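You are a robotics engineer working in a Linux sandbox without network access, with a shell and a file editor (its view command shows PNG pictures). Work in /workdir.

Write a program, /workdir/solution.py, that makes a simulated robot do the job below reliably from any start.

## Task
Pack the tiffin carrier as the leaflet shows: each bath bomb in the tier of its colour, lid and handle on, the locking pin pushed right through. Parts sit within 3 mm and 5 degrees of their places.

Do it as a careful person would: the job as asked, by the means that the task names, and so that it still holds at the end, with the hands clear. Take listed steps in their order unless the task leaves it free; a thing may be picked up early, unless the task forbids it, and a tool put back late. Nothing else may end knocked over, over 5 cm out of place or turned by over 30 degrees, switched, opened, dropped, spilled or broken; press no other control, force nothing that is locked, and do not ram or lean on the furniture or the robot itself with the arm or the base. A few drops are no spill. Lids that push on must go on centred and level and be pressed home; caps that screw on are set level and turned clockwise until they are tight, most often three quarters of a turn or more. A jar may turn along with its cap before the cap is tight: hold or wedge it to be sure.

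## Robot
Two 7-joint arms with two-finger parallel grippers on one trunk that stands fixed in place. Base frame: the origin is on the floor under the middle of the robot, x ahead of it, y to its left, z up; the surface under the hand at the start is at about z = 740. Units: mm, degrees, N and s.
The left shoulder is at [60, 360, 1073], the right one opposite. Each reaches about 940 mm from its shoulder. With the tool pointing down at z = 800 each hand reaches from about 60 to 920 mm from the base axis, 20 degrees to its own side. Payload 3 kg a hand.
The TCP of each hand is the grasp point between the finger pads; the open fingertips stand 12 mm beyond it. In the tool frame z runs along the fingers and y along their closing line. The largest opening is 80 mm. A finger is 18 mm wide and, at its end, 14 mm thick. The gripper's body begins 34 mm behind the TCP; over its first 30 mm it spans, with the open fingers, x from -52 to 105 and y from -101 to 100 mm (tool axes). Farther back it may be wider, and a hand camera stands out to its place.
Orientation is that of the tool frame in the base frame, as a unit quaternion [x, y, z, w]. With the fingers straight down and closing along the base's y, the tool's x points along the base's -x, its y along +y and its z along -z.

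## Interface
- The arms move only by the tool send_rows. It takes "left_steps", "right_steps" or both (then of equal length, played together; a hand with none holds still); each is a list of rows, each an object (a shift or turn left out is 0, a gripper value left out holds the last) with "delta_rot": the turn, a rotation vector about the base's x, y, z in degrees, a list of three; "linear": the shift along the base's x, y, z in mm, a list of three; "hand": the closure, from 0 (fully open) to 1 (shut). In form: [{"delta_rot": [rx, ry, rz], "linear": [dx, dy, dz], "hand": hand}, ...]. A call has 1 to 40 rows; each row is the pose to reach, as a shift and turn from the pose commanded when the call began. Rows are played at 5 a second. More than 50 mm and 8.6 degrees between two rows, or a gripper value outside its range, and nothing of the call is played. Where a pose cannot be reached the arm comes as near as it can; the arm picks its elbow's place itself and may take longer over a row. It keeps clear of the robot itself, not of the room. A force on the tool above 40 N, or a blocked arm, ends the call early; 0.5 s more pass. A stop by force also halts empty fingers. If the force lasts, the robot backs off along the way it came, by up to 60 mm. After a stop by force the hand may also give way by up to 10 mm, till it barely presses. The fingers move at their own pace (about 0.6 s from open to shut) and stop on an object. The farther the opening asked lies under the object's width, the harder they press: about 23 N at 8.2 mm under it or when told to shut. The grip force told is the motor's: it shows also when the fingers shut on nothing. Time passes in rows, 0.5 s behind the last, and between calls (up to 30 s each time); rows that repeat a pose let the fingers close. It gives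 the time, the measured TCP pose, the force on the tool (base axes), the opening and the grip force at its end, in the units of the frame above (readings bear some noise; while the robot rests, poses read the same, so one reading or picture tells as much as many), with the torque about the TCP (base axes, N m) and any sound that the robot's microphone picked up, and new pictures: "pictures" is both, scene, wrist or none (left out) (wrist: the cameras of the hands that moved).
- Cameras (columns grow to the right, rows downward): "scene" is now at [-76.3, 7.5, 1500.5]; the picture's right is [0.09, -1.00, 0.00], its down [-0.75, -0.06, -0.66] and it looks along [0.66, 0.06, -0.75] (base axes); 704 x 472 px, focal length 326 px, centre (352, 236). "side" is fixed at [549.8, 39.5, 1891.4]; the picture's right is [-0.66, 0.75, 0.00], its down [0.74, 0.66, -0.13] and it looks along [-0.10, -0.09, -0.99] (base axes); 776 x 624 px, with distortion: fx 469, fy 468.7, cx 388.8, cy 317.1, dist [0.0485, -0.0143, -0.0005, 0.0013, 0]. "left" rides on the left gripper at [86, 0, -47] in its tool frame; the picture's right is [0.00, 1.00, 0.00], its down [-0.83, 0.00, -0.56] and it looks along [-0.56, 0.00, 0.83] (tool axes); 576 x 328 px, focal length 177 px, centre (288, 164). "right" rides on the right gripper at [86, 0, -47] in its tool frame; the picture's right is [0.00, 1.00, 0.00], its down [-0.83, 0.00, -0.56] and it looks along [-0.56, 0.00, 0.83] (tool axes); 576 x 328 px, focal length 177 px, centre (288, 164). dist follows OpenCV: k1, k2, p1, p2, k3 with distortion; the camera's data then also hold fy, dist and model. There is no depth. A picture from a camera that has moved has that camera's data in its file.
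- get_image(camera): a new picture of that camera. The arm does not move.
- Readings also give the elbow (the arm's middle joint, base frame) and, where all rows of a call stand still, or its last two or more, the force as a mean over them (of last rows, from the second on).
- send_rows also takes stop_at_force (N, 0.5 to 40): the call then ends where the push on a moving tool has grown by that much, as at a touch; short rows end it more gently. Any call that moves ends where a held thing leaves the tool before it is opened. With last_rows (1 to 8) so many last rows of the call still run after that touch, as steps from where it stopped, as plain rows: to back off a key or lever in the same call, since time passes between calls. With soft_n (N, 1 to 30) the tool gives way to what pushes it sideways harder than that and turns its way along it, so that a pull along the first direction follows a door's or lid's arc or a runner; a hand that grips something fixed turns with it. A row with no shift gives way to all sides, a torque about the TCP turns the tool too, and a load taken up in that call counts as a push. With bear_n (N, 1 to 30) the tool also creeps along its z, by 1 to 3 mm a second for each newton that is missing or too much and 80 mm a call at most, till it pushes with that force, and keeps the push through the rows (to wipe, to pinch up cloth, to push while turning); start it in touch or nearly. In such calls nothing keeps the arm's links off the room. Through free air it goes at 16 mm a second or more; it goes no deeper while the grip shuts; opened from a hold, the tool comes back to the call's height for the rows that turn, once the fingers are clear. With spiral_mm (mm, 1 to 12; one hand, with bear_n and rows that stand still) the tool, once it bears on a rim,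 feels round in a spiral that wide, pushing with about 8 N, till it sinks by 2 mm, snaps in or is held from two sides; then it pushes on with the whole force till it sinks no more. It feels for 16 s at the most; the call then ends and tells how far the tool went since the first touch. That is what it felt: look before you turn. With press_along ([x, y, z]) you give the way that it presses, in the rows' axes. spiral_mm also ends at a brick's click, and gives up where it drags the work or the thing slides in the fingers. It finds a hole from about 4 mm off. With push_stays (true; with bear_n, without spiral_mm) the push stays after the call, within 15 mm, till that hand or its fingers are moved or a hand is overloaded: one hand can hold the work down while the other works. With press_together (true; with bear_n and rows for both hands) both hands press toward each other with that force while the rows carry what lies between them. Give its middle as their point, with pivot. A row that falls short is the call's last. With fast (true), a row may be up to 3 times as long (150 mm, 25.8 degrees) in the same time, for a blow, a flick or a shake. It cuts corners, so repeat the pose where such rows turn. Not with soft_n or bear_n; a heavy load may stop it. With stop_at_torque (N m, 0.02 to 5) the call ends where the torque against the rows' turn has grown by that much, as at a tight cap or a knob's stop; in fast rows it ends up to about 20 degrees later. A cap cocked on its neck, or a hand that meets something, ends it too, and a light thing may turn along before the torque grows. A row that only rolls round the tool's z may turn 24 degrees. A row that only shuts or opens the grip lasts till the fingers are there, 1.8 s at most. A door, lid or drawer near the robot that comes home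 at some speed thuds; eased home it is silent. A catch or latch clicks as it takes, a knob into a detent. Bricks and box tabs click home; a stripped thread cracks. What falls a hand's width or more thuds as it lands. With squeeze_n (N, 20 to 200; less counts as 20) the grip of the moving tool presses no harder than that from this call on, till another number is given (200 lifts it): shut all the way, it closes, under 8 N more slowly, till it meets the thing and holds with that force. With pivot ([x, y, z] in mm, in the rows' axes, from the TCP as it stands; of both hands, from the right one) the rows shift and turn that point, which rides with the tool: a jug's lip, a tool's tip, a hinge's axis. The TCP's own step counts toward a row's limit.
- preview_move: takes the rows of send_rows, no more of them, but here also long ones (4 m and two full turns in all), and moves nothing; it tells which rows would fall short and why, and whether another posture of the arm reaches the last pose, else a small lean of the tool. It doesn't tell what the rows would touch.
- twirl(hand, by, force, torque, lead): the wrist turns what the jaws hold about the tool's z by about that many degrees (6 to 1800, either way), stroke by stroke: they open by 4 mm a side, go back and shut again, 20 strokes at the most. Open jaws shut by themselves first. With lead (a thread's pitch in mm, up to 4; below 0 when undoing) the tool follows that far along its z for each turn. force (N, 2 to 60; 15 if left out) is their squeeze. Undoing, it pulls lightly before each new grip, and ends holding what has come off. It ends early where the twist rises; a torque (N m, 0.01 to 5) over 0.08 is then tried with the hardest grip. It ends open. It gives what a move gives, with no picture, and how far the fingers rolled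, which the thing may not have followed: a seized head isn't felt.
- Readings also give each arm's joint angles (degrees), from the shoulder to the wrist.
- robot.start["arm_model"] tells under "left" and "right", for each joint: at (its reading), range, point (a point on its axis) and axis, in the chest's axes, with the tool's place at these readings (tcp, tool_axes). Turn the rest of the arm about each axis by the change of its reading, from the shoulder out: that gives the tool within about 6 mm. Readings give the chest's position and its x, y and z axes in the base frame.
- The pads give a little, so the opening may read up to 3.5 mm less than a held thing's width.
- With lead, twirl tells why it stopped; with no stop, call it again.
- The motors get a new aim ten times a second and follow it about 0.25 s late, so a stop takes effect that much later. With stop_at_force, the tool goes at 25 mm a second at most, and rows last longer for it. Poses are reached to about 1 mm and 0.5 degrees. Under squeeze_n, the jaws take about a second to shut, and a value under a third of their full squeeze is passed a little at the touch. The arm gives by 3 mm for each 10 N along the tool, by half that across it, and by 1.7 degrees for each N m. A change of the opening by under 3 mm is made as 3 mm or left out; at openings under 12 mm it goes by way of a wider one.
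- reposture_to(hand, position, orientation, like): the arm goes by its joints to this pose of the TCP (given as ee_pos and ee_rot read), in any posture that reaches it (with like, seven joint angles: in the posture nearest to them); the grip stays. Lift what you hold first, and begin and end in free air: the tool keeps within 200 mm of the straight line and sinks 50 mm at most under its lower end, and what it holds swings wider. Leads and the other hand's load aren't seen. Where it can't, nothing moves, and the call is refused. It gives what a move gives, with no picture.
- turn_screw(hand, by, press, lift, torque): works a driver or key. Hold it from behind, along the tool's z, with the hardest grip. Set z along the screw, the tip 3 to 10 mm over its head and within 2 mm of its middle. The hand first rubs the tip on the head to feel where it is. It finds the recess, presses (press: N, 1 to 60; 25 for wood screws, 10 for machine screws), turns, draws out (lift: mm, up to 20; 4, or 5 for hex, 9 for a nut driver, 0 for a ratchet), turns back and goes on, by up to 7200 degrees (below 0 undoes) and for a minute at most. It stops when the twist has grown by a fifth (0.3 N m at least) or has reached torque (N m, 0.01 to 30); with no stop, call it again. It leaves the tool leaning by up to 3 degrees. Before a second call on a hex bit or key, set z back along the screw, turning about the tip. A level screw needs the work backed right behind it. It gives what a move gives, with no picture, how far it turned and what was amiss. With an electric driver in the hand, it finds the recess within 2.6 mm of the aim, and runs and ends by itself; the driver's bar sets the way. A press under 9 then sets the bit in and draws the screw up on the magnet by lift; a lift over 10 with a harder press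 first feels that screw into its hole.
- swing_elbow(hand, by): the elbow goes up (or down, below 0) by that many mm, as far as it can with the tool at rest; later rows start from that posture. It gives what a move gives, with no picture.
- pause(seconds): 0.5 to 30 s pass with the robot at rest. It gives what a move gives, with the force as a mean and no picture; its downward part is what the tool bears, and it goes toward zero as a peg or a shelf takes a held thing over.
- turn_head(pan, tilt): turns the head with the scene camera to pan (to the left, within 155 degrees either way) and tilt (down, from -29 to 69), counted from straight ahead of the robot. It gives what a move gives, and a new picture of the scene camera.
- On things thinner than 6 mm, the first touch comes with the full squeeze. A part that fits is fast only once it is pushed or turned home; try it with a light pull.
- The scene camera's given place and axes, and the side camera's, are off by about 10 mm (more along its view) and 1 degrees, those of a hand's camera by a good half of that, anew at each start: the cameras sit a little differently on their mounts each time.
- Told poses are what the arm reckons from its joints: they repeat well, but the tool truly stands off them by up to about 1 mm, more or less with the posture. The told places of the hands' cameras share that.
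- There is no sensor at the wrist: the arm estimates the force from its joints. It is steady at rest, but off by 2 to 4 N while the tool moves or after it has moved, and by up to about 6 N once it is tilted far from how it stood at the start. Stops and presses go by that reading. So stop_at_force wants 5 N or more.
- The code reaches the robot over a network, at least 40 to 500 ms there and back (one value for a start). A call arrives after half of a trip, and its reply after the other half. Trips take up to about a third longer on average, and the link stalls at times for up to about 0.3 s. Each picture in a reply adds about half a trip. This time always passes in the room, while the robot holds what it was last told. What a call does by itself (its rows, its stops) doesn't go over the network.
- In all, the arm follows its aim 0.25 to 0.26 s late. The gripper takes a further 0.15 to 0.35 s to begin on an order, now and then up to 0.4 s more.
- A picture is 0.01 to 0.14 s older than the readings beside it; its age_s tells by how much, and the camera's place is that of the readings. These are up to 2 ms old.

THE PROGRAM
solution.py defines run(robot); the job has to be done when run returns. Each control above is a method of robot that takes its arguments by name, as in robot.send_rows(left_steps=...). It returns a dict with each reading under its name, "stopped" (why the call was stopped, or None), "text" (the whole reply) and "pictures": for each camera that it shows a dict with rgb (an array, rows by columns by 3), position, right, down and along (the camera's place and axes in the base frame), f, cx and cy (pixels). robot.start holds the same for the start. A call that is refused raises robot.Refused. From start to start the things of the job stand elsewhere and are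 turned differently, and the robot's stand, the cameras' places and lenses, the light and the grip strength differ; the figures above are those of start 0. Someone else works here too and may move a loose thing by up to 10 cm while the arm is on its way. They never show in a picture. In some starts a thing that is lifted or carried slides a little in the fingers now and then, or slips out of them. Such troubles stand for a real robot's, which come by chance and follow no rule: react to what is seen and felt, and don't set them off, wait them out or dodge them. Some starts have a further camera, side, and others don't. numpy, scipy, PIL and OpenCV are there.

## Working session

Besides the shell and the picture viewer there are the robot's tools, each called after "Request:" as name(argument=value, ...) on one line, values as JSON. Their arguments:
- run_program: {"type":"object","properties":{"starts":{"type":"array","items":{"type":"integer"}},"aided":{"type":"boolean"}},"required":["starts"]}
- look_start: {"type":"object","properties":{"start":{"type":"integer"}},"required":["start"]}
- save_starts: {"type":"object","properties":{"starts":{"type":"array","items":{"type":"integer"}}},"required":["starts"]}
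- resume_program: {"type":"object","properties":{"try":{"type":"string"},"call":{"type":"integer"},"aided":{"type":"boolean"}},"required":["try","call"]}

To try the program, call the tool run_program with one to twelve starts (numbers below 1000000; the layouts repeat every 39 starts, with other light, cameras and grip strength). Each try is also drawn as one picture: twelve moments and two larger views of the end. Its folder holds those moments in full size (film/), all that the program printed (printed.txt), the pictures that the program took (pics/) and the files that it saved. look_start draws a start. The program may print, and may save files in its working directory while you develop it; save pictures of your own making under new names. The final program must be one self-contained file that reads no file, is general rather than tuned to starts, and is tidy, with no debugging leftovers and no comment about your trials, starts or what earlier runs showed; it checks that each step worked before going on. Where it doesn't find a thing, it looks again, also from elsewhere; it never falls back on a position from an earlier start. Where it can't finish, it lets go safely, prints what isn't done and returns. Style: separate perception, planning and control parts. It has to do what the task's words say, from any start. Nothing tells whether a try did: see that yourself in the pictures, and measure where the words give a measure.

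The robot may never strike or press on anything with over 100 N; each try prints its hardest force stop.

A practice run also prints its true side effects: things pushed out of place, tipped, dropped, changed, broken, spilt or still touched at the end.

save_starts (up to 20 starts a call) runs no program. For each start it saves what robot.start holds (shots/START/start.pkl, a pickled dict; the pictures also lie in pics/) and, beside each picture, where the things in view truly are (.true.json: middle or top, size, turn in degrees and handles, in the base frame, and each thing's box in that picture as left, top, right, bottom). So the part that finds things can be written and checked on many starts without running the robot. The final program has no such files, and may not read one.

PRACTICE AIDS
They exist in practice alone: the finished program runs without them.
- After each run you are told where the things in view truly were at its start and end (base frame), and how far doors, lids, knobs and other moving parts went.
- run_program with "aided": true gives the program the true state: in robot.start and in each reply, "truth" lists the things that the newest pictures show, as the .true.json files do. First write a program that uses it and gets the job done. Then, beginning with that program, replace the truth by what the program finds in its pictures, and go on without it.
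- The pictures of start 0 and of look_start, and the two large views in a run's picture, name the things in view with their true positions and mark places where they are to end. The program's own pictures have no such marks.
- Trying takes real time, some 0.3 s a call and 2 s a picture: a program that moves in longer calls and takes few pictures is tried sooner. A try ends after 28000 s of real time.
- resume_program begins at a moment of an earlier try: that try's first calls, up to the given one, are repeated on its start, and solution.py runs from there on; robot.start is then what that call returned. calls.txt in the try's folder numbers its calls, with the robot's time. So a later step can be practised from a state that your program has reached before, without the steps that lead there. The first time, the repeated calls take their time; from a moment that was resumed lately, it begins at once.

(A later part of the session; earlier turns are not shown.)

```bash
cd /workdir; cat src/d_kinematics.py src/e_planning.py; cat dev/tail.py
```

```text
# ======================================================================================
# Planning
# ======================================================================================

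class Kinematics:
    """One arm's geometry. Of the postures that reach a pose it takes the one with the least twist in the arm."""

    TWISTS = np.array([0, 0, 2, 0, 1, 0]) * 1e-3

    def __init__(self, model, chest):
        self.readings, self.ranges = np.array(model["at"]), np.array(model["range"])
        self.points, self.axes = carry(chest, model["point"]), unit(model["axis"]) @ chest[:3, :3].T
        self.tool = chest @ pose(model["tcp"], Rotation.from_matrix(np.transpose(model["tool_axes"])).as_matrix())
        # Short of the stops, of a stretched elbow and of a flipped wrist. Close to its shoulder the arm gains
        # a little beyond the elbow's stop by swinging the elbow out.
        self.usable = np.clip(self.ranges + ((0, 0), (0, 0), (0, 0), (0, 5), (0, 0), (10, 0), (10, -10)),
                              np.array([-130, -80, -70, 38, -100, -90, -360])[:, None],
                              np.array([130, 85, 70, 180, 100, 150, 360])[:, None])

    def forward(self, joints):
        """For each row of joint angles: the tool's pose, and each joint's place and axis."""
        turn, offset = np.tile(np.eye(3), (len(joints), 1, 1)), np.zeros((len(joints), 3))
        points, axes = [], []
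        for point, axis, change in zip(self.points, self.axes, (joints - self.readings).T):
            points.append(turn @ point + offset)
            axes.append(turn @ axis)
            turn = turn @ Rotation.from_rotvec(np.outer(change, axis), degrees=True).as_matrix()
            offset = points[-1] - turn @ point
        frames = np.tile(np.eye(4), (len(joints), 1, 1))
        frames[:, :3, :3], frames[:, :3, 3] = turn, offset
        return frames @ self.tool, np.stack(points, 1), np.stack(axes, 1)

    def solve(self, targets):
        """The joint angles for each tool pose, and the strain: 0 at ease, rising near a limit, infinite beyond."""
        targets = np.array(targets)
        joints = np.tile([0.0, 15, 0, 105, 0, 60, 0], (len(targets), 1))
        joints[:, 0] = bearing((targets[:, :3, 3] - self.points[0]).T) * self.axes[0, 2]
        for _ in range(20):
            tools, points, axes = self.forward(joints)
            error = np.hstack([targets[:, :3, 3] - tools[:, :3, 3], 200 * (targets[:, :3, 2] - tools[:, :3, 2])])
            slopes = np.radians(np.dstack([np.cross(axes, tools[:, None, :3, 3] - points),
                                           200 * np.cross(axes, tools[:, None, :3, 2])]))[:, :6]
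            stiffness = slopes @ slopes.transpose(0, 2, 1) + np.diag(self.TWISTS + 1e-3)
            step = np.linalg.solve(stiffness, slopes @ error[..., None] - (self.TWISTS * joints[:, :6])[..., None])[..., 0]
            joints[:, :6] += step / np.maximum(1, np.abs(step).max(1, keepdims=True) / 20)
        have, want = tools[:, :3, 0], targets[:, :3, 0]
        roll = np.degrees(np.arctan2((np.cross(have, want) * axes[:, 6]).sum(1), (have * want).sum(1)))
        joints[:, 6] = wrap(roll - self.ranges[6].mean()) + self.ranges[6].mean()
        margins = np.minimum(joints - self.usable[:, 0], self.usable[:, 1] - joints)
        strain = np.clip(1 - margins / (30, 25, 40, 22, 50, 20, 35), 0, 1) ** 2 @ (4, 4, 4, 12, 4, 4, 4)
        return joints, np.where((norm(error, axis=1) < 1) & (margins > 0).all(1), strain, np.inf)

    def spheres(self, joints):
        """Balls around the column (3), the upper arm (4), the forearm and wrist (8) and the hand, as centres and radii."""
        tools, points, axes = self.forward(np.atleast_2d(joints))
        shoulder, elbow, wrist = points[:, 0], points[:, 3], points[:, 4]
        centres = [shoulder - Z * drop for drop in (280, 190, 100)]
        centres += [shoulder + (elbow - shoulder) * t for t in (0, 0.33, 0.66, 1)]
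        # Toward the wrist the forearm swings out to the robot's middle.
        forearm = [(0.2, 0, 72), (0.4, 25, 68), (0.6, 70, 50), (0.8, 82, 48), (1, 80, 54), (1, 40, 54), (1, 0, 54)]
        inward = axes[:, 5] * -np.sign(self.points[0, 1])
        centres += [elbow + (wrist - elbow) * t + inward * side for t, side, _ in forearm]
        centres += [(wrist + tools[:, :3] @ (0, 0, -220, 1)) / 2]
        hand = [(0, 0, -255, 55), (0, 0, -195, 55), (0, 0, -130, 55), (0, -65, -130, 42), (0, 0, -65, 55),
                (0, 72, -65, 46), (0, -72, -65, 46), (88, 0, -66, 30), (0, 28, -10, 34), (0, -28, -10, 34)]
        centres += [tools[:, :3] @ (*ball[:3], 1) for ball in hand]
        return np.stack(centres, 1), np.array([85] * 7 + [ball[2] for ball in forearm] + [54] + [ball[3] for ball in hand])


def leg(start, end, step=35.0, winding=0):
    """Poses along the straight way. It turns about the vertical the short way round, or with winding the long way."""
    *_, z, w = Rotation.from_matrix(end[:3, :3] @ start[:3, :3].T).as_quat()
    yaw = wrap(np.degrees(2 * np.arctan2(z, w)))
    yaw -= 360 * winding * np.sign(yaw)
    lean, way = difference(spin(Z, -yaw) @ end, start)[3:], end[:3, 3] - start[:3, 3]
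    count = int(max(norm(way) / step, (abs(yaw) + norm(lean)) / 8)) + 1
    return [pose(start[:3, 3] + way * t, (spin(Z, yaw * t) @ spin(lean, t) @ start)[:3, :3])
            for t in np.arange(1, count + 1) / count]



Step = namedtuple("Step", "part target ways free tolerance press drop", defaults=(1.0, 0.0))
Step.__doc__ = """A part goes to its seat on a target (None: the table) along one of the ways, each a list of stops in the
target's frame. At the first stops it is still free, and is aligned within the tolerance; from there it goes straight
on, guided by the target, and is pressed so many mm beyond the last stop, or let go there to drop so many mm."""
SEATED = (2.7, 3.5)  # mm and degrees
LIFT = 35  # how far a part is first raised


def ways_along(part, *paths):
    return [[stop @ twin for stop in path] for path in paths for twin in part.twins]


def leaflet_steps(scene):
    """The job's steps in their order."""
    def stacking(part, level):
        # A part enters between the uprights from the side, with its lugs over their tops, and then goes down.
        seat, entry = FRAME_RIM - TIER_FOOT + level * (TIER_RIM - TIER_FOOT), UPRIGHT_TOP - LUG_BOTTOM + 5
        sinking = [shift(z=height) for height in (entry, entry - 15, seat)]
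        paths = [[shift(0, side * 70, entry + 25)] + sinking for side in (1, -1)]
        return Step(part, scene.frame, ways_along(part, *paths), 2, 1.5)

    steps = []
    for level, (bomb, tier) in enumerate(zip(scene.bombs, scene.tiers)):
        # The fingers go as deep into the tier as they can, which leaves the bomb a few mm above the floor.
        drop = BOMB_GRIP - TIER_ROOM + 0.5
        lowering = [shift(z=height) for height in (TIER_RIM + 24, TIER_FLOOR + drop)]
        steps += [Step(bomb, tier, ways_along(bomb, lowering), 1, 1.2, 0, drop), stacking(tier, level)]
    capping = [shift(z=height) for height in (UPRIGHT_TOP + 15, UPRIGHT_TOP + 3, UPRIGHT_TOP - 8, HANDLE_SEAT)]
    depths = (-18, -3, 14, 45, 80, SHAFT)
    threading = [[end @ shift(depth - SHAFT - SOCKET_FACE, 0, UPRIGHT_HOLE) for depth in depths] for end in TWOFOLD]
    return steps + [stacking(scene.lid, len(scene.tiers)),
                    Step(scene.handle, scene.frame, ways_along(scene.handle, capping), 2, 1.0),
                    Step(scene.pin, scene.frame, ways_along(scene.pin, *threading), 1, 0.8)]


def offset(part, placed, wanted):
    """How far a part is from a pose, in mm at its farthest corner."""
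    return norm(carry(placed, part.corners) - carry(wanted, part.corners), axis=1).max()


def seated(step):
    """Whether the step's part lies on its target, on its seat."""
    if step.part.parent is not step.target:
        return False
    misses = np.array([difference(step.part.pose @ shift(z=step.drop), way[-1]) for way in step.ways])
    if len(step.part.twins) > 2:  # a turn about its own axis makes no odds
        axis = difference(step.part.twins[1], step.part.twins[0])[3:]
        misses[:, 3:] = np.cross(misses[:, 3:], unit(axis))
    return (norm(misses.reshape(-1, 2, 3), axis=2) < SEATED).all(1).any()


def parking(hand):
    return from_above((400, 430 if hand == "left" else -430, 1330))


def survey_poses(hand):
    side = 1 if hand == "left" else -1
    spots = ((400, 330, 0), (520, 400, -70), (620, 200, -170), (540, 80, -90), (440, 40, 10), (520, 130, 80))
    return [from_above((x, side * y, TABLE + 320), side * yaw) for x, y, yaw in spots]


def facing(point, yaw, tilt, distance):
    """The tool's pose from which its camera looks at a point, along that bearing."""
    tool = from_above((0, 0, 0), yaw, tilt)
    return pose(point - carry(tool @ CAMERA, Z * distance)) @ tool


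def other(hand):
    return HANDS[hand == "left"]


def backed_off(tool, distance=55):
    return tool @ shift(z=-distance)


def label(tool):
    return (tool.round(2) + 0.0).tobytes()


class Room:
    """A snapshot of all that one arm has to keep clear of."""

    def __init__(self, kinematics, points, other_arm):
        self.kinematics, self.points = kinematics, points
        centres, radii = other_arm
        self.other_centres, self.other_radii = centres.reshape(-1, 3), np.tile(radii, len(centres))
        self.tall_points = points[points[:, 2] > TABLE + 60][::3]
        self.postures, self.ratings = {}, {}

    def gap(self, solids, frames, enough=30.0, least=-np.inf):
        """The smallest distance to the table or a thing, up to enough. It ends early once that falls under least."""
        corners, result = np.vstack([solid.corners for solid in solids]), enough
        for frame in frames:
            outline = carry(frame, corners)
            result = min(result, outline[:, 2].min() - TABLE)
            near = ((self.points > outline.min(0) - enough) & (self.points < outline.max(0) + enough)).all(1)
            local = carry(inv(frame), self.points[near])
            for solid in solids:
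                close = local[norm(local - solid.centre, axis=1) < solid.radius + result]
                result = solid.distance(close).min(initial=result)
            if result < least:
                break
        return result

    def link_gap(self, joints):
        """The smallest distance of the links to the other arm and to tall things, and of the hand to its column."""
        centres, radii = self.kinematics.spheres(joints)
        to_other = norm(centres[:, 4:, None] - self.other_centres, axis=-1) - radii[4:, None] - self.other_radii
        to_column = norm(centres[:, 15:, None] - centres[:, None, :4], axis=-1) - radii[15:, None] - radii[:4]
        to_things = norm(centres[:, 9:15, None] - self.tall_points, axis=-1) - radii[9:15, None]
        return min(to_other.min(), to_column.min(), to_things.min(initial=np.inf))

    def crowding(self, tool, joints, opening):
        """A cost for how little room the hand and the arm have at a pose; infinite if they touch anything."""
        key = label(tool), opening
        if key not in self.ratings:
            gaps = np.array([self.gap(fingers(opening), [tool]), self.gap(PALM, [tool]) - 3, self.link_gap(joints) - 5])
            self.ratings[key] = np.inf if gaps.min() <= 0 else np.clip(1 - gaps / (8, 20, 30), 0, 1) ** 2 @ (3, 5, 3)
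        return self.ratings[key]

    def best(self, options):
        """Rates options of (handicap, tool poses, openings). Gives the cheapest one's index and its cost."""
        labels = [[label(tool) for tool in tools] for _, tools, _ in options]
        unsolved = {key: tool for keys, option in zip(labels, options) for key, tool in zip(keys, option[1])
                    if key not in self.postures}
        if unsolved:
            self.postures.update(zip(unsolved, np.column_stack(self.kinematics.solve(list(unsolved.values())))))
        postures = [np.array([self.postures[key] for key in keys]) for keys in labels]
        floors = [option[0] + rows[:, 7].max() + rows[:, 7].mean() + np.ptp(rows[:, 6]) / 180
                  for option, rows in zip(options, postures)]
        choice, cost = None, np.inf
        for index in np.argsort(floors):
            if floors[index] >= cost:
                break
            worst = 0.0
            for tool, joints, opening in zip(options[index][1], postures[index][:, :7], options[index][2]):
                worst = max(worst, self.crowding(tool, joints, opening))
                if floors[index] + worst >= cost:
                    break
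            else:
                choice, cost = index, floors[index] + worst
        return choice, cost

    def passable(self, poses, solids, margin):
        joints, strain = self.kinematics.solve(poses)
        return (np.isfinite(strain).all() and np.abs(np.diff(joints, axis=0)).max(initial=0) < 40
                and self.link_gap(joints) > 0 and self.gap(solids, poses, margin + 1, margin) >= margin)

    def route(self, start, end, solids, margins=(30, 15, 5)):
        """Legs that lead straight up, across and straight down, as low as leaves a margin; None if there are none."""
        rises = sorted(itertools.product((0, 40, 90, 150, 220, 300), repeat=2), key=lambda pair: sum(pair) + max(pair))
        lowest = min(0.0, self.gap(solids, [start]) - 1, self.gap(solids, [end]) - 1)
        for margin, (up, down), winding in itertools.product(margins, rises, (0, 1)):
            top_start, top_end = shift(z=up) @ start, shift(z=down) @ end
            across = leg(top_start, top_end, winding=winding)
            if not self.passable([top_start] + across, solids, margin):
                continue
            rise, sink = leg(start, top_start) if up else [], leg(top_end, end) if down else []
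            if all(self.passable(poses, solids, lowest) for poses in (rise[1:], sink) if poses):
                return [poses for poses in (rise, across, sink) if poses]
        return None


class Planner:
    """Chooses viewpoints and routes from the robot's readings and the scene as it is believed to be."""

    def __init__(self, rig, scene):
        self.rig, self.scene = rig, scene
        chest = pose(rig.reading["chest position"], np.transpose(rig.reading["chest axes"]))
        self.kinematics = {hand: Kinematics(rig.arm_model[hand], chest) for hand in HANDS}

    def posture(self, hand, tool):
        return self.kinematics[hand].solve([tool])[0][0]

    def obstacles(self, without):
        """Points on all things but those that the given thing or hand carries."""
        clouds = [carry(thing.placed(self.rig.tools), thing.cloud) for thing in self.scene.known() if without not in thing.lineage]
        return np.vstack([np.zeros((0, 3))] + clouds)

    def room(self, hand, without=None, parked=True):
        """What the hand has to keep clear of, with the other arm parked or where it is."""
        mate = other(hand)
        joints = self.posture(mate, parking(mate)) if parked else self.rig.joints(mate)
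< truncated lines 265-280 >
....part, placed, self.goal(step, way[-1])))
        free, seat = (self.goal(step, way[index])[:3, 3] for index in (step.free - 1, -1))
        return unit(free - seat) * max(0, (free - placed[:3, 3]) @ unit(free - seat) + 11)

    def taking(self, step, failed):
        """What to take next for the step, with which hand and how. If the step's target stands badly, it is that."""
        for part in (step.part, step.target):
            handling = Handling(self, step, part)
            for aim in handling.aims() if part.grasps else ():
                choice = handling.grasp_for(aim, failed)
                if choice:
                    return part, *choice
        return None

    def putting(self, step, grasp):
        """Where to put the part in hand for the step, or with no step just anywhere, and along which way."""
        handling = Handling(self, step, self.scene.held())
        for aim in handling.aims() if step else handling.lay_bys():
            way = handling.way_for(aim, grasp)
            if way:
                return aim, way
        return None

    def viewpoints(self, hands, point, yaws, tilts, distances):
        """Yields hands and poses that look at a point along about these bearings. Earlier values are preferred."""
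        for hand in hands:
            room = self.room(hand)
            for yaw in yaws:
                choices = itertools.product(*map(enumerate, ((0, 30, -30, 60, -60), tilts, distances)))
                options = [(i / 2 + j + 1.5 * k, [facing(point, yaw + turn, tilt, distance)], [80])
                           for (i, turn), (j, tilt), (k, distance) in choices]
                index = room.best(options)[0]
                if index is not None:
                    yield hand, options[index][1][0]

    def close_ups(self, hand):
        """Yields poses for pictures from close by: of two plain parts, each from two sides."""
        scene, handy = self.scene, (500, 200 if hand == "left" else -200, TABLE)
        points = [carry(part.pose, Z * 20) for part in (*scene.tiers, scene.lid, scene.bombs[0]) if part.known]
        for point in sorted(points, key=lambda point: norm(point - handy))[:2]:
            yield from self.viewpoints([hand], point, (-70, 70), (0, 15), (125, 150, 200))

    def side_views(self, hand, placed):
        """Yields poses from which to look at a part's long sides, slantwise from above."""
        yaws = [bearing(placed[:, 0]) + turn for turn in (70, -70, 140, -140)]
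        yield from itertools.islice(self.viewpoints([hand], placed[:3, 3], yaws, (10, 25, 0), (170, 210, 260)), 3)

    def lookouts(self, point):
        """Yields hands and poses from which to seek a thing: around the point if there is one, then over all the table.

        While a hand holds something, only that hand looks."""
        load = self.scene.held()
        hands = [load.parent] if load else HANDS if point is None or point[1] > 0 else HANDS[::-1]
        if point is not None:
            yield from self.viewpoints(hands, point, (0, 100, -100), (0,), (240, 300, 380))
        for hand in hands:
            for tool in survey_poses(hand):
                yield hand, tool


class Handling:
    """Weighs how a part can be taken and put down for a step: on its seat, or first on a lay-by on the table."""

    def __init__(self, planner, step, part):
        self.planner, self.step, self.part = planner, step, part
        self.rooms = {hand: planner.room(hand, part) for hand in HANDS}

    def placing(self, aim, way, grip, grasp):
        """The tool's poses and openings that take the part, held so, along a way and let go of it."""
        tools = [self.planner.goal(aim, stop) @ grip for stop in way]
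        widths = [round(grasp.width)] * len(tools) + [round(grasp.width + grasp.release)] * 2
        return tools + [tools[-1], backed_off(tools[-1])], widths

    def grasp_for(self, aim, failed=()):
        """The hand and the grasp with which the part is best taken for the aim; None if there is none."""
        placed, options, grasps = self.part.placed(self.planner.rig.tools), [], []
        for grasp in self.part.tight_grasps if self.part.parent else self.part.grasps:
            tool = placed @ grasp.tool
            if tool[2, 2] < -0.4 and min(carry(tool, solid.corners)[:, 2].min() for solid in hand_solids(grasp.opening)) > TABLE:
                taking = [tool, backed_off(tool), shift(z=LIFT) @ tool]
                handicap = grasp.cost + 5 * sum(tried is grasp for tried in failed)
                for way in aim.ways:
                    tools, openings = self.placing(aim, way, grasp.tool, grasp)
                    options.append((handicap, taking + tools, [round(grasp.opening)] * 3 + openings))
                    grasps.append(grasp)
        choices = {hand: room.best(options) for hand, room in self.rooms.items()}
        hand = min(HANDS, key=lambda hand: choices[hand][1])
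        return None if choices[hand][0] is None else (hand, grasps[choices[hand][0]])

    def way_for(self, aim, grasp):
        """The best way for the part as it now sits in the hand; None if there is none."""
        hand, options = self.part.parent, []
        for way in aim.ways:
            tools, openings = self.placing(aim, way, inv(self.part.pose), grasp)
            turn = norm(difference(tools[0], self.planner.rig.tools[hand])[3:])
            options.append((turn / 180, tools, [max(0, opening - 5) for opening in openings]))
        index = self.rooms[hand].best(options)[0]
        return None if index is None else aim.ways[index]

    def lay_bys(self):
        """Yields aims that set the part down on free spots of the table, those between the two arms first."""
        part, spots = self.part, np.mgrid[340:700:20, -300:301:20].reshape(2, -1).T
        middle = (part.corners.min(0) + part.corners.max(0)) / 2
        room = KDTree(self.planner.obstacles(part)[::5, :2]).query(spots)[0] - norm(part.corners - middle, axis=1).max()
        costs = np.where(room > 20, norm((spots - (480, 0)) / (2, 1), axis=1) - 3 * np.minimum(room, 70), np.inf)
        yaws = range(0, 1 if part.twins is ROUND else 180 if part.twins is TWOFOLD else 360, 45)
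        for _ in range(8):
            if np.isinf(costs.min()):
                return
            spot = spots[costs.argmin()]
            costs[norm(spots - spot, axis=1) < 70] = np.inf
            for stance, yaw in itertools.product(part.stances, yaws):
                turned = spin(Z, yaw) @ stance
                placed = shift(*(spot - carry(turned, middle)[:2]), TABLE) @ turned
                yield Step(part, None, ways_along(part, [shift(z=LIFT) @ placed, placed]), 1, 3, 0)

    def serves(self, lay_by):
        """Whether the step could be done with the part, which may be the step's target, on that lay-by."""
        step, part, before = self.step, self.part, (self.part.parent, self.part.pose)
        part.parent, part.pose = None, lay_by.ways[0][-1]
        handling = self if part is step.part else Handling(self.planner, step, step.part)
        choice = handling.grasp_for(step)
        part.parent, part.pose = before
        return choice is not None

    def aims(self):
        if self.part is self.step.part:
            yield self.step
        yield from filter(self.serves, self.lay_bys())


# ---------------- development instrumentation ----------------
import time as _time, traceback as _tb, pickle as _pk, base64 as _b64, functools as _ft
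np.set_printoptions(suppress=True, linewidth=200, precision=1)
_LOG = open("log.txt", "w"); _N = {"calls": 0, "pics": 0}; _P = []; _VIEWS = []
def _log(*a): _print(f"[{_N['calls']}]", *a, file=_LOG, flush=True)
class _Count:
    def __init__(s, r): s._r = r; s.start = r.start; s.Refused = r.Refused
    def __getattr__(s, n):
        f = getattr(s._r, n)
        def g(**k):
            _N["calls"] += 1; out = f(**k)
            if n == "get_image": _N["pics"] += 1
            if out.get("stopped"): _log("  STOPPED", n, out["stopped"][:90])
            if out.get("truth"): _N["truth"] = out["truth"]
            m = [l for l in out.get("text", "").splitlines() if "sound" in l.lower() or "heard" in l.lower()]
            if m: _log("  SOUND", m)
            return out
        return g
def _wrap(cls, name, before=None, after=None):
    f = getattr(cls, name)
    @_ft.wraps(f)
    def g(self, *a, **k):
        if before: before(self, *a, **k)
        t = _time.process_time(); r = f(self, *a, **k)
        if after: after(self, r, _time.process_time() - t, *a, **k)
        return r
    setattr(cls, name, g)
def _rel(t):
    p = _P[0]
    if t.parent in HANDS: return f"{t}@{t.parent} slip {difference(t.pose @ p.grasp.tool, np.eye(4))}"
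    return f"{t}@{t.parent} {t.pose[:3,3]} yaw {bearing(t.pose[:,0]):.1f} tilt {angle_between(t.pose[:3,2],Z):.1f}"
def _state(p):
    return dict(things={t.name: (str(t.parent), t.pose) for t in p.scene.things}, eyes={h: (e.correction, e.table_hues) for h, e in p.rig.eyes.items()},
                grasp=p.grasp and tuple(p.grasp), model=p.rig.arm_model, calls=_N["calls"], chest=(p.rig.reading["chest position"], p.rig.reading["chest axes"]))
def _save(p): _pk.dump(_state(p), open(f"state{_N['calls']}.pkl", "wb"))
def _restore(p, st):
    by = {t.name: t for t in p.scene.things}; by.update({"None": None, "left": "left", "right": "right"})
    for n, (par, po) in st["things"].items(): by[n].parent, by[n].pose, by[n].gripped = by[par], po, po
    for h, (c, hu) in st["eyes"].items(): p.rig.eyes[h].correction, p.rig.eyes[h].table_hues = c, hu
    p.grasp = st["grasp"] and Grasp(*st["grasp"]); _N["calls"] = st["calls"]
def _truths():
    t = _N.get("truth") or []
    if isinstance(t, dict): t = t.get("things", list(t.values()))
    return {x["name"].replace("tiffin ", ""): x for x in t}
def _err(t):
    x = _truths().get(t.name)
    if not x or not t.known: return ""
    P = _P[0].placed(t); c = carry(P, (t.corners.min(0) + t.corners.max(0)) / 2)
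    return f" ERR {c - x['centre']}" + ("" if t.twins is ROUND else f" {wrap(bearing(P[:, 0]) - x['yaw'], 180):.1f}") + (f" T{x['tilt']}" if x["tilt"] else "")
_LAST = {}
def _view_after(s, v, t, hand):
    v.index = _N["pics"]; _VIEWS.append(dict(index=v.index, hand=hand, tools=v.tools, openings=v.openings, calls=_N["calls"], before=_state(_P[0]), truth=_truths()))
    by = {x.name: x for x in _P[0].scene.things}
    for n, x in _truths().items():
        th = by.get(n); now = np.array([*x["centre"], x["yaw"], x["tilt"]])
        if th is None or th.holder is not None or th.parent is not None: _LAST.pop(n, None); continue
        if n in _LAST and (norm(now[:3] - _LAST[n][:3]) > 4 or abs(wrap(now[3] - _LAST[n][3])) > 4):
            _log("  TRUEMOVE", n, _LAST[n], "->", now, "tool", v.tools[hand][:3, 3]); _N.setdefault("moves", []).append(f"{_N['calls']}:{n}:{norm(now[:3] - _LAST[n][:3]):.0f}")
        _LAST[n] = now
def _measure_after(s, r, t, views, x, drag=0):
    _log("    pic", [v.index for v in views], f"{_rel(x)} sup %.2f/%d" % s.scene.support(views, x) + _err(x))
    for v in views: _VIEWS[v.index - 1]["after"] = _state(s)
def _slide_after(s, r, t, hand, target, guard=None):
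    if guard: _log("    slide", r, "miss", difference(target, s.tools[hand]), "F", np.array(s.reading[hand + "_contact_force"]))
def _note(s, r, t, views, x, *a, **k): _VIEWS[(views[-1] if isinstance(views, list) else views).index - 1]["after"] = _state(_P[0])
_wrap(Rig, "view", after=_view_after)
_wrap(Rig, "slide", after=_slide_after)
_wrap(Rig, "grip", after=lambda s, r, t, h, o: _log("    grip", h, round(o, 1), "->", r, s.reading[h + "_grasp_force"]))
_wrap(Rig, "reposture", after=lambda s, r, t, h, j: _log("    reposture", h, s.joints(h)))
_wrap(Packer, "measure", after=_measure_after)
_wrap(Packer, "go", after=lambda s, r, t, h, tool: _log("  go" if r else "  NOROUTE", h, tool[:3, 3].round(), f"{t:.1f}s", s.rig.miss(h, tool), s.rig.joints(h).round().astype(int), "dq", np.abs(s.rig.joints(h) - s.planner.posture(h, tool)).max().round()))
_wrap(Packer, "advance", before=lambda s, st: (_save(s), _pk.dump(_VIEWS, open("views.pkl", "wb")), _log("ADVANCE", st.part, st.part.parent, list(s.astray))), after=lambda s, r, t, st: _log(f"  cpu {t:.0f}s", *([seated(st), _err(st.part)] if st.part.parent is st.target else [])))
_wrap(Packer, "align", before=lambda s, st, stop, *a: _log("  align", stop[:3, 3]), after=lambda s, r, t, st, stop, *a: _log("    left", difference(s.planner.goal(st, stop), s.placed(st.part))))
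_wrap(Packer, "compare", after=lambda s, r, t, st, drag=0: st.target and np.ndim(drag) and _log("    at", (inv(s.placed(st.target)) @ s.placed(st.part))[:3, 3]))
_wrap(Packer, "lose", before=lambda s, t, *a: _log("  LOSE", t, _truths().get(t.name)))
_wrap(Scene, "find_in_hand", after=lambda s, r, t, v, p: _log("    FIND_IN_HAND", p, r))
_wrap(Scene, "find", after=lambda s, r, t, v, x, *a, **k: _N.get("surveyed") and _log("    FIND", [w.index for w in v], x, r, _err(x)))
_wrap(Scene, "find_in_tier", after=lambda s, r, t, v, x, tier: (_note(s, r, t, v, x), _log("    in_tier", v.index, tier, r, x.pose[:2, 3], _err(x))))
_wrap(Scene, "level_pin", after=lambda s, r, t, v: (_note(s, r, t, v, 0), _log("    level", r, _rel(s.pin), _err(s.pin))))
_wrap(Scene, "track", after=lambda s, r, t, v, x, *a: isinstance(x.parent, Thing) and (_note(s, r, t, v, x), _log("    track", [w.index for w in v], _rel(x), "sup %.2f/%d" % s.support(v, x), _err(x))))
_wrap(Packer, "survey", after=lambda s, r, t: (_N.update(surveyed=1), _log(f"survey {t:.0f}s", *[difference(e.correction, np.eye(4)) for e in s.rig.eyes.values()], *["\n   " + _rel(x) for x in s.scene.known()])))
_init = Trouble.__init__
def _ti(s, *a): _init(s, *a); _log("  TROUBLE", *a); _N.setdefault("troubles", []).append(f"{_N['calls']}:{a[0].replace('the ','').replace('bath ','')[:44]}")
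Trouble.__init__ = _ti
import builtins; _print = builtins.print
def print(*a): _log("  PRINT", *a) if not str(a[0]).startswith("Trying") else None
def run(robot):
    st = _pk.loads(_b64.b64decode(RESUME)) if RESUME else None
    r = _Count(robot)
    if st: r.start = dict(robot.start, arm_model=st["model"])
    if st and "left_ee_pos" not in r.start: r.start.update(robot.pause(seconds=0.5))
    p = Packer(r); _P.append(p)
    if st: _restore(p, st); p.survey = lambda: None; _N["surveyed"] = 1
    try:
        try: (experiment if "experiment" in globals() else Packer.work)(p)
        except Trouble: pass
        p.finish()
    except Exception: _log(_tb.format_exc()); _print("EXC", _tb.format_exc().splitlines()[-1][:150])
    _pk.dump(_VIEWS, open("views.pkl", "wb")); _save(p)
    _print("calls", _N["calls"], "pics", _N["pics"], "undone", [s.part for s in p.steps if not seated(s)][:3], "troubles", _N.get("troubles", [])[:8], "moves", _N.get("moves", [])[:5])
_wrap(Planner, "route", after=lambda s, r, t, h, e: r and _log("    route", h, s.rig.tools[h][:3, 3].round(), *[l[-1][:3, 3].round() for l in r]))
```

Request:
run_program(starts=[7,11,16,24,30,37], aided=true)

```text
start 7: the program ran to its end; ended at 813 s after 386 calls; force stops 0; side effects: tk pin is still touched; picture: runs/028_start7/film.png
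truly, at the start (base frame, mm): tiffin frame middle [497.0, 24.0, 834.0], turned 4.0 degrees; green tier middle [628.0, 379.0, 759.0], turned -160.0 degrees; green bath bomb middle [390.0, -16.0, 751.0], turned -22.0 degrees; yellow tier middle [316.0, 167.0, 759.0], turned 58.0 degrees; yellow bath bomb middle [437.0, -210.0, 751.0], turned -149.0 degrees; pink tier middle [533.0, 177.0, 759.0], turned 104.0 degrees; pink bath bomb middle [356.0, -105.0, 751.0], turned 137.0 degrees; blue tier middle [321.0, 357.0, 759.0], turned 60.0 degrees; blue bath bomb middle [436.0, -115.0, 751.0], turned -9.0 degrees; tiffin lid middle [589.0, -346.0, 755.0], turned 45.0 degrees; tiffin handle middle [618.0, -134.0, 778.0], turned -103.0 degrees; locking pin middle [517.0, -148.0, 763.0], turned -89.0 degrees; leaflet middle [780.0, -59.0, 873.0], turned -86.0 degrees; handle rest middle [540.0, -144.0, 752.0], turned -89.0 degrees
truly, at the end (base frame, mm): tiffin frame middle [509.0, 24.0, 834.0], turned 7.0 degrees; green tier middle [510.0, 24.0, 765.0], turned -173.0 degrees; green bath bomb middle [511.0, 20.0, 764.0], turned 16.0 degrees; yellow tier middle [510.0, 24.0, 799.0], turned 7.0 degrees; yellow bath bomb middle [510.0, 32.0, 798.0], turned 158.0 degrees; pink tier middle [509.0, 24.0, 833.0], turned -172.0 degrees; pink bath bomb middle [510.0, 19.0, 832.0], turned -115.0 degrees; blue tier middle [508.0, 24.0, 867.0], turned 7.0 degrees; blue bath bomb middle [508.0, 28.0, 866.0], turned -36.0 degrees; tiffin lid middle [508.0, 24.0, 895.0], turned 48.0 degrees; tiffin handle middle [510.0, 23.0, 942.0], turned -173.0 degrees; locking pin middle [361.0, 2.0, 914.0], turned -177.0 degrees; handle rest middle [540.0, -144.0, 752.0], turned -89.0 degrees
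calls 386 pics 124 undone [locking pin] troubles ['344:locking pin is caught', "352:locking pin isn't over its place", "367:locking pin isn't over its place", "385:locking pin isn't over its place", '386:there is no way to put locking pin down', '386:there is no way to put locking pin down', '386:there is no way to put locking pin down', '386:there is no way to put locking pin down'] moves ['344:frame:13']

start 11: the program ran to its end; ended at 1090 s after 516 calls; force stops 0; side effects: none; picture: runs/028_start11/film.png
truly, at the start (base frame, mm): tiffin frame middle [354.0, 79.0, 834.0], turned 15.0 degrees; green tier middle [621.0, 341.0, 759.0], turned 86.0 degrees; green bath bomb middle [378.0, -27.0, 751.0], turned -36.0 degrees; yellow tier middle [361.0, 238.0, 759.0], turned -26.0 degrees; yellow bath bomb middle [300.0, -219.0, 751.0], turned -148.0 degrees; pink tier middle [564.0, 96.0, 759.0], turned -59.0 degrees; pink bath bomb middle [291.0, -105.0, 751.0], turned 136.0 degrees; blue tier middle [394.0, 387.0, 759.0], turned -72.0 degrees; blue bath bomb middle [468.0, -43.0, 751.0], turned 13.0 degrees; tiffin lid middle [412.0, -187.0, 755.0], turned -109.0 degrees; tiffin handle middle [604.0, -81.0, 782.0], turned -115.0 degrees; locking pin middle [533.0, -102.0, 763.0], turned -87.0 degrees; handle rest middle [556.0, -97.0, 752.0], turned -87.0 degrees; leaflet middle [754.0, 23.0, 873.0], turned -89.0 degrees
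truly, at the end (base frame, mm): tiffin frame middle [354.0, 79.0, 834.0], turned 16.0 degrees; green tier middle [355.0, 79.0, 765.0], turned -164.0 degrees; green bath bomb middle [353.0, 84.0, 764.0], turned 179.0 degrees; yellow tier middle [355.0, 79.0, 799.0], turned 17.0 degrees; yellow bath bomb middle [354.0, 78.0, 798.0], turned 149.0 degrees; pink tier middle [354.0, 80.0, 833.0], turned 16.0 degrees; pink bath bomb middle [358.0, 75.0, 832.0], turned -88.0 degrees; blue tier middle [354.0, 80.0, 867.0], turned -164.0 degrees; blue bath bomb middle [352.0, 85.0, 866.0], turned -99.0 degrees; tiffin lid middle [354.0, 80.0, 895.0], turned -114.0 degrees; tiffin handle middle [355.0, 79.0, 942.0], turned -164.0 degrees; locking pin middle [350.0, 78.0, 916.0], turned -164.0 degrees
calls 516 pics 155 undone [] troubles ['101:left arm was stopped on its way: stopped in ', '101:green bomb has left fingers', "132:green bomb isn't where it was", "453:locking pin isn't over its place", "469:locking pin isn't over its place", "485:locking pin isn't over its place"] moves ['103:green tier:8']

start 16: the program ran to its end; ended at 758 s after 394 calls; force stops 0; side effects: tk pin is still touched; picture: runs/028_start16/film.png
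truly, at the start (base frame, mm): tiffin frame middle [548.0, 11.0, 834.0], turned -170.0 degrees; green tier middle [570.0, 367.0, 759.0], turned -103.0 degrees; green bath bomb middle [357.0, -76.0, 751.0], turned -111.0 degrees; yellow tier middle [400.0, 112.0, 759.0], turned -121.0 degrees; yellow bath bomb middle [462.0, -256.0, 751.0], turned -55.0 degrees; pink tier middle [583.0, 146.0, 759.0], turned -118.0 degrees; pink bath bomb middle [335.0, -195.0, 751.0], turned -95.0 degrees; blue tier middle [411.0, 277.0, 759.0], turned -162.0 degrees; blue bath bomb middle [456.0, -103.0, 751.0], turned -63.0 degrees; tiffin lid middle [621.0, -323.0, 755.0], turned -4.0 degrees; tiffin handle middle [651.0, -112.0, 753.0], turned -80.0 degrees; locking pin middle [563.0, -145.0, 763.0], turned -97.0 degrees; leaflet middle [788.0, 104.0, 873.0], turned -90.0 degrees; handle rest middle [586.0, -144.0, 752.0], turned -97.0 degrees
truly, at the end (base frame, mm): tiffin frame middle [548.0, 12.0, 834.0], turned -169.0 degrees; green tier middle [549.0, 13.0, 765.0], turned -169.0 degrees; green bath bomb middle [549.0, 12.0, 764.0], turned 174.0 degrees; yellow tier middle [548.0, 12.0, 799.0], turned -168.0 degrees; yellow bath bomb middle [550.0, 8.0, 798.0], turned -116.0 degrees; pink tier middle [549.0, 13.0, 833.0], turned -168.0 degrees; pink bath bomb middle [550.0, 7.0, 832.0], turned -100.0 degrees; blue tier middle [548.0, 12.0, 867.0], turned -168.0 degrees; blue bath bomb middle [550.0, 6.0, 866.0], turned -72.0 degrees; tiffin lid middle [547.0, 13.0, 895.0], turned -6.0 degrees; tiffin handle middle [548.0, 13.0, 942.0], turned -169.0 degrees; locking pin middle [401.0, -21.0, 913.0], turned -171.0 degrees; handle rest middle [586.0, -144.0, 752.0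], turned -97.0 degrees
calls 394 pics 125 undone [locking pin] troubles ["341:locking pin isn't over its place", "359:locking pin isn't over its place", "376:locking pin isn't over its place", "393:locking pin isn't over its place", '394:there is no way to put locking pin down', '394:there is no way to put locking pin down', '394:there is no way to put locking pin down', '394:there is no way to put locking pin down'] moves []

start 24: the program ran to its end; ended at 283 s after 139 calls; force stops 0; side effects: tk bomb green is still touched; picture: runs/028_start24/film.png
truly, at the start (base frame, mm): tiffin frame middle [365.0, 9.0, 834.0], turned 123.0 degrees; green tier middle [604.0, 394.0, 759.0], turned 99.0 degrees; green bath bomb middle [388.0, -102.0, 751.0], turned -91.0 degrees; yellow tier middle [373.0, 180.0, 759.0], turned 175.0 degrees; yellow bath bomb middle [328.0, -253.0, 751.0], turned 155.0 degrees; pink tier middle [570.0, 112.0, 759.0], turned 157.0 degrees; pink bath bomb middle [273.0, -101.0, 751.0], turned -175.0 degrees; blue tier middle [379.0, 361.0, 759.0], turned -38.0 degrees; blue bath bomb middle [575.0, -50.0, 751.0], turned 77.0 degrees; tiffin lid middle [463.0, -261.0, 755.0], turned -169.0 degrees; tiffin handle middle [644.0, -260.0, 753.0], turned -78.0 degrees; locking pin middle [555.0, -171.0, 763.0], turned -101.0 degrees; leaflet middle [806.0, 76.0, 873.0], turned -93.0 degrees; handle rest middle [579.0, -172.0, 752.0], turned -101.0 degrees
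truly, at the end (base frame, mm): tiffin frame middle [365.0, 9.0, 834.0], turned 124.0 degrees; green tier middle [604.0, 394.0, 759.0], turned 99.0 degrees; green bath bomb middle [484.0, -5.0, 877.0], turned -27.0 degrees; yellow tier middle [373.0, 180.0, 759.0], turned 175.0 degrees; yellow bath bomb middle [328.0, -253.0, 751.0], turned 155.0 degrees; pink tier middle [570.0, 112.0, 759.0], turned 157.0 degrees; pink bath bomb middle [273.0, -101.0, 751.0], turned -175.0 degrees; blue tier middle [379.0, 361.0, 759.0], turned -38.0 degrees; blue bath bomb middle [575.0, -50.0, 751.0], turned 77.0 degrees; tiffin lid middle [463.0, -261.0, 755.0], turned -169.0 degrees; tiffin handle middle [644.0, -260.0, 753.0], turned -78.0 degrees; locking pin middle [555.0, -171.0, 763.0], turned -101.0 degrees; handle rest middle [579.0, -172.0, 752.0], turned -101.0 degrees; leaflet middle [806.0, 76.0, 873.0], turned -93.0 degrees
calls 139 pics 31 undone [green bath bomb, green tier, yellow bath bomb] troubles ['78:hand met something on its way to green bomb', '88:hand met something on its way to green bomb', '97:hand met something on its way to green bomb', '108:hand met something on its way to green bomb', '122:left arm fell short', '123:left arm fell short', '124:left arm fell short', '125:left arm fell short'] moves []

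start 30: the program ran to its end; ended at 693 s after 371 calls; force stops 0; side effects: none; picture: runs/028_start30/film.png
truly, at the start (base frame, mm): tiffin frame middle [643.0, 31.0, 834.0], turned -85.0 degrees; green tier middle [745.0, 474.0, 759.0], turned 113.0 degrees; green bath bomb middle [525.0, 115.0, 751.0], turned 83.0 degrees; yellow tier middle [527.0, 252.0, 759.0], turned -91.0 degrees; yellow bath bomb middle [465.0, -143.0, 751.0], turned -88.0 degrees; pink tier middle [778.0, 236.0, 759.0], turned -77.0 degrees; pink bath bomb middle [624.0, -145.0, 751.0], turned -12.0 degrees; blue tier middle [596.0, 418.0, 759.0], turned 134.0 degrees; blue bath bomb middle [521.0, -36.0, 751.0], turned 1.0 degrees; tiffin lid middle [637.0, -264.0, 755.0], turned -67.0 degrees; tiffin handle middle [834.0, 61.0, 778.0], turned -35.0 degrees; locking pin middle [751.0, -74.0, 763.0], turned -100.0 degrees; handle rest middle [775.0, -74.0, 752.0], turned -100.0 degrees
truly, at the end (base frame, mm): tiffin frame middle [642.0, 30.0, 834.0], turned -87.0 degrees; green tier middle [642.0, 31.0, 765.0], turned 93.0 degrees; green bath bomb middle [647.0, 31.0, 764.0], turned 55.0 degrees; yellow tier middle [642.0, 31.0, 799.0], turned -87.0 degrees; yellow bath bomb middle [647.0, 32.0, 798.0], turned -78.0 degrees; pink tier middle [642.0, 31.0, 833.0], turned -87.0 degrees; pink bath bomb middle [648.0, 32.0, 832.0], turned -31.0 degrees; blue tier middle [642.0, 30.0, 867.0], turned 92.0 degrees; blue bath bomb middle [638.0, 30.0, 866.0], turned -4.0 degrees; tiffin lid middle [643.0, 30.0, 895.0], turned -47.0 degrees; tiffin handle middle [642.0, 31.0, 942.0], turned -87.0 degrees; locking pin middle [642.0, 27.0, 916.0], turned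 -87.0 degrees
calls 371 pics 118 undone [] troubles ["345:locking pin isn't over its place"] moves []

start 37: the program ran to its end; ended at 902 s after 419 calls; force stops 0; side effects: none; picture: runs/028_start37/film.png
truly, at the start (base frame, mm): tiffin frame middle [592.0, 128.0, 834.0], turned -58.0 degrees; green tier middle [616.0, 463.0, 759.0], turned 54.0 degrees; green bath bomb middle [353.0, 110.0, 751.0], turned -178.0 degrees; yellow tier middle [438.0, 257.0, 759.0], turned 117.0 degrees; yellow bath bomb middle [402.0, -275.0, 751.0], turned 177.0 degrees; pink tier middle [630.0, 296.0, 759.0], turned -85.0 degrees; pink bath bomb middle [394.0, 26.0, 751.0], turned -16.0 degrees; blue tier middle [456.0, 473.0, 759.0], turned -110.0 degrees; blue bath bomb middle [392.0, -53.0, 751.0], turned 105.0 degrees; tiffin lid middle [526.0, -244.0, 755.0], turned -89.0 degrees; tiffin handle middle [690.0, -48.0, 782.0], turned 170.0 degrees; locking pin middle [657.0, -144.0, 745.0], turned 80.0 degrees; handle rest middle [621.0, -60.0, 752.0], turned -98.0 degrees; leaflet middle [863.0, 138.0, 873.0], turned -88.0 degrees
truly, at the end (base frame, mm): tiffin frame middle [591.0, 126.0, 834.0], turned -55.0 degrees; green tier middle [591.0, 126.0, 765.0], turned -55.0 degrees; green bath bomb middle [595.0, 127.0, 764.0], turned 118.0 degrees; yellow tier middle [592.0, 126.0, 799.0], turned 125.0 degrees; yellow bath bomb middle [585.0, 121.0, 798.0], turned 179.0 degrees; pink tier middle [500.0, 0.0, 759.0], turned 1.0 degrees; pink bath bomb middle [496.0, 4.0, 758.0], turned -143.0 degrees; blue tier middle [456.0, 473.0, 759.0], turned -110.0 degrees; blue bath bomb middle [392.0, -53.0, 751.0], turned 105.0 degrees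; tiffin lid middle [526.0, -244.0, 755.0], turned -89.0 degrees; tiffin handle middle [690.0, -48.0, 782.0], turned 170.0 degrees; locking pin middle [657.0, -144.0, 745.0], turned 80.0 degrees
calls 419 pics 113 undone [pink bath bomb, pink tier, blue bath bomb] troubles ['177:left arm was stopped on its way: stopped in ', '177:pink bomb has left fingers', "210:pink bomb isn't where it was", "261:pink bomb isn't where it was", "320:pink bomb isn't where it was", "369:pink bomb isn't where it was"] moves ['246:pink bath bomb:36', '251:pink bath bomb:297', '253:pink bath bomb:35', '306:pink bath bomb:35', '309:pink bath bomb:123']
```

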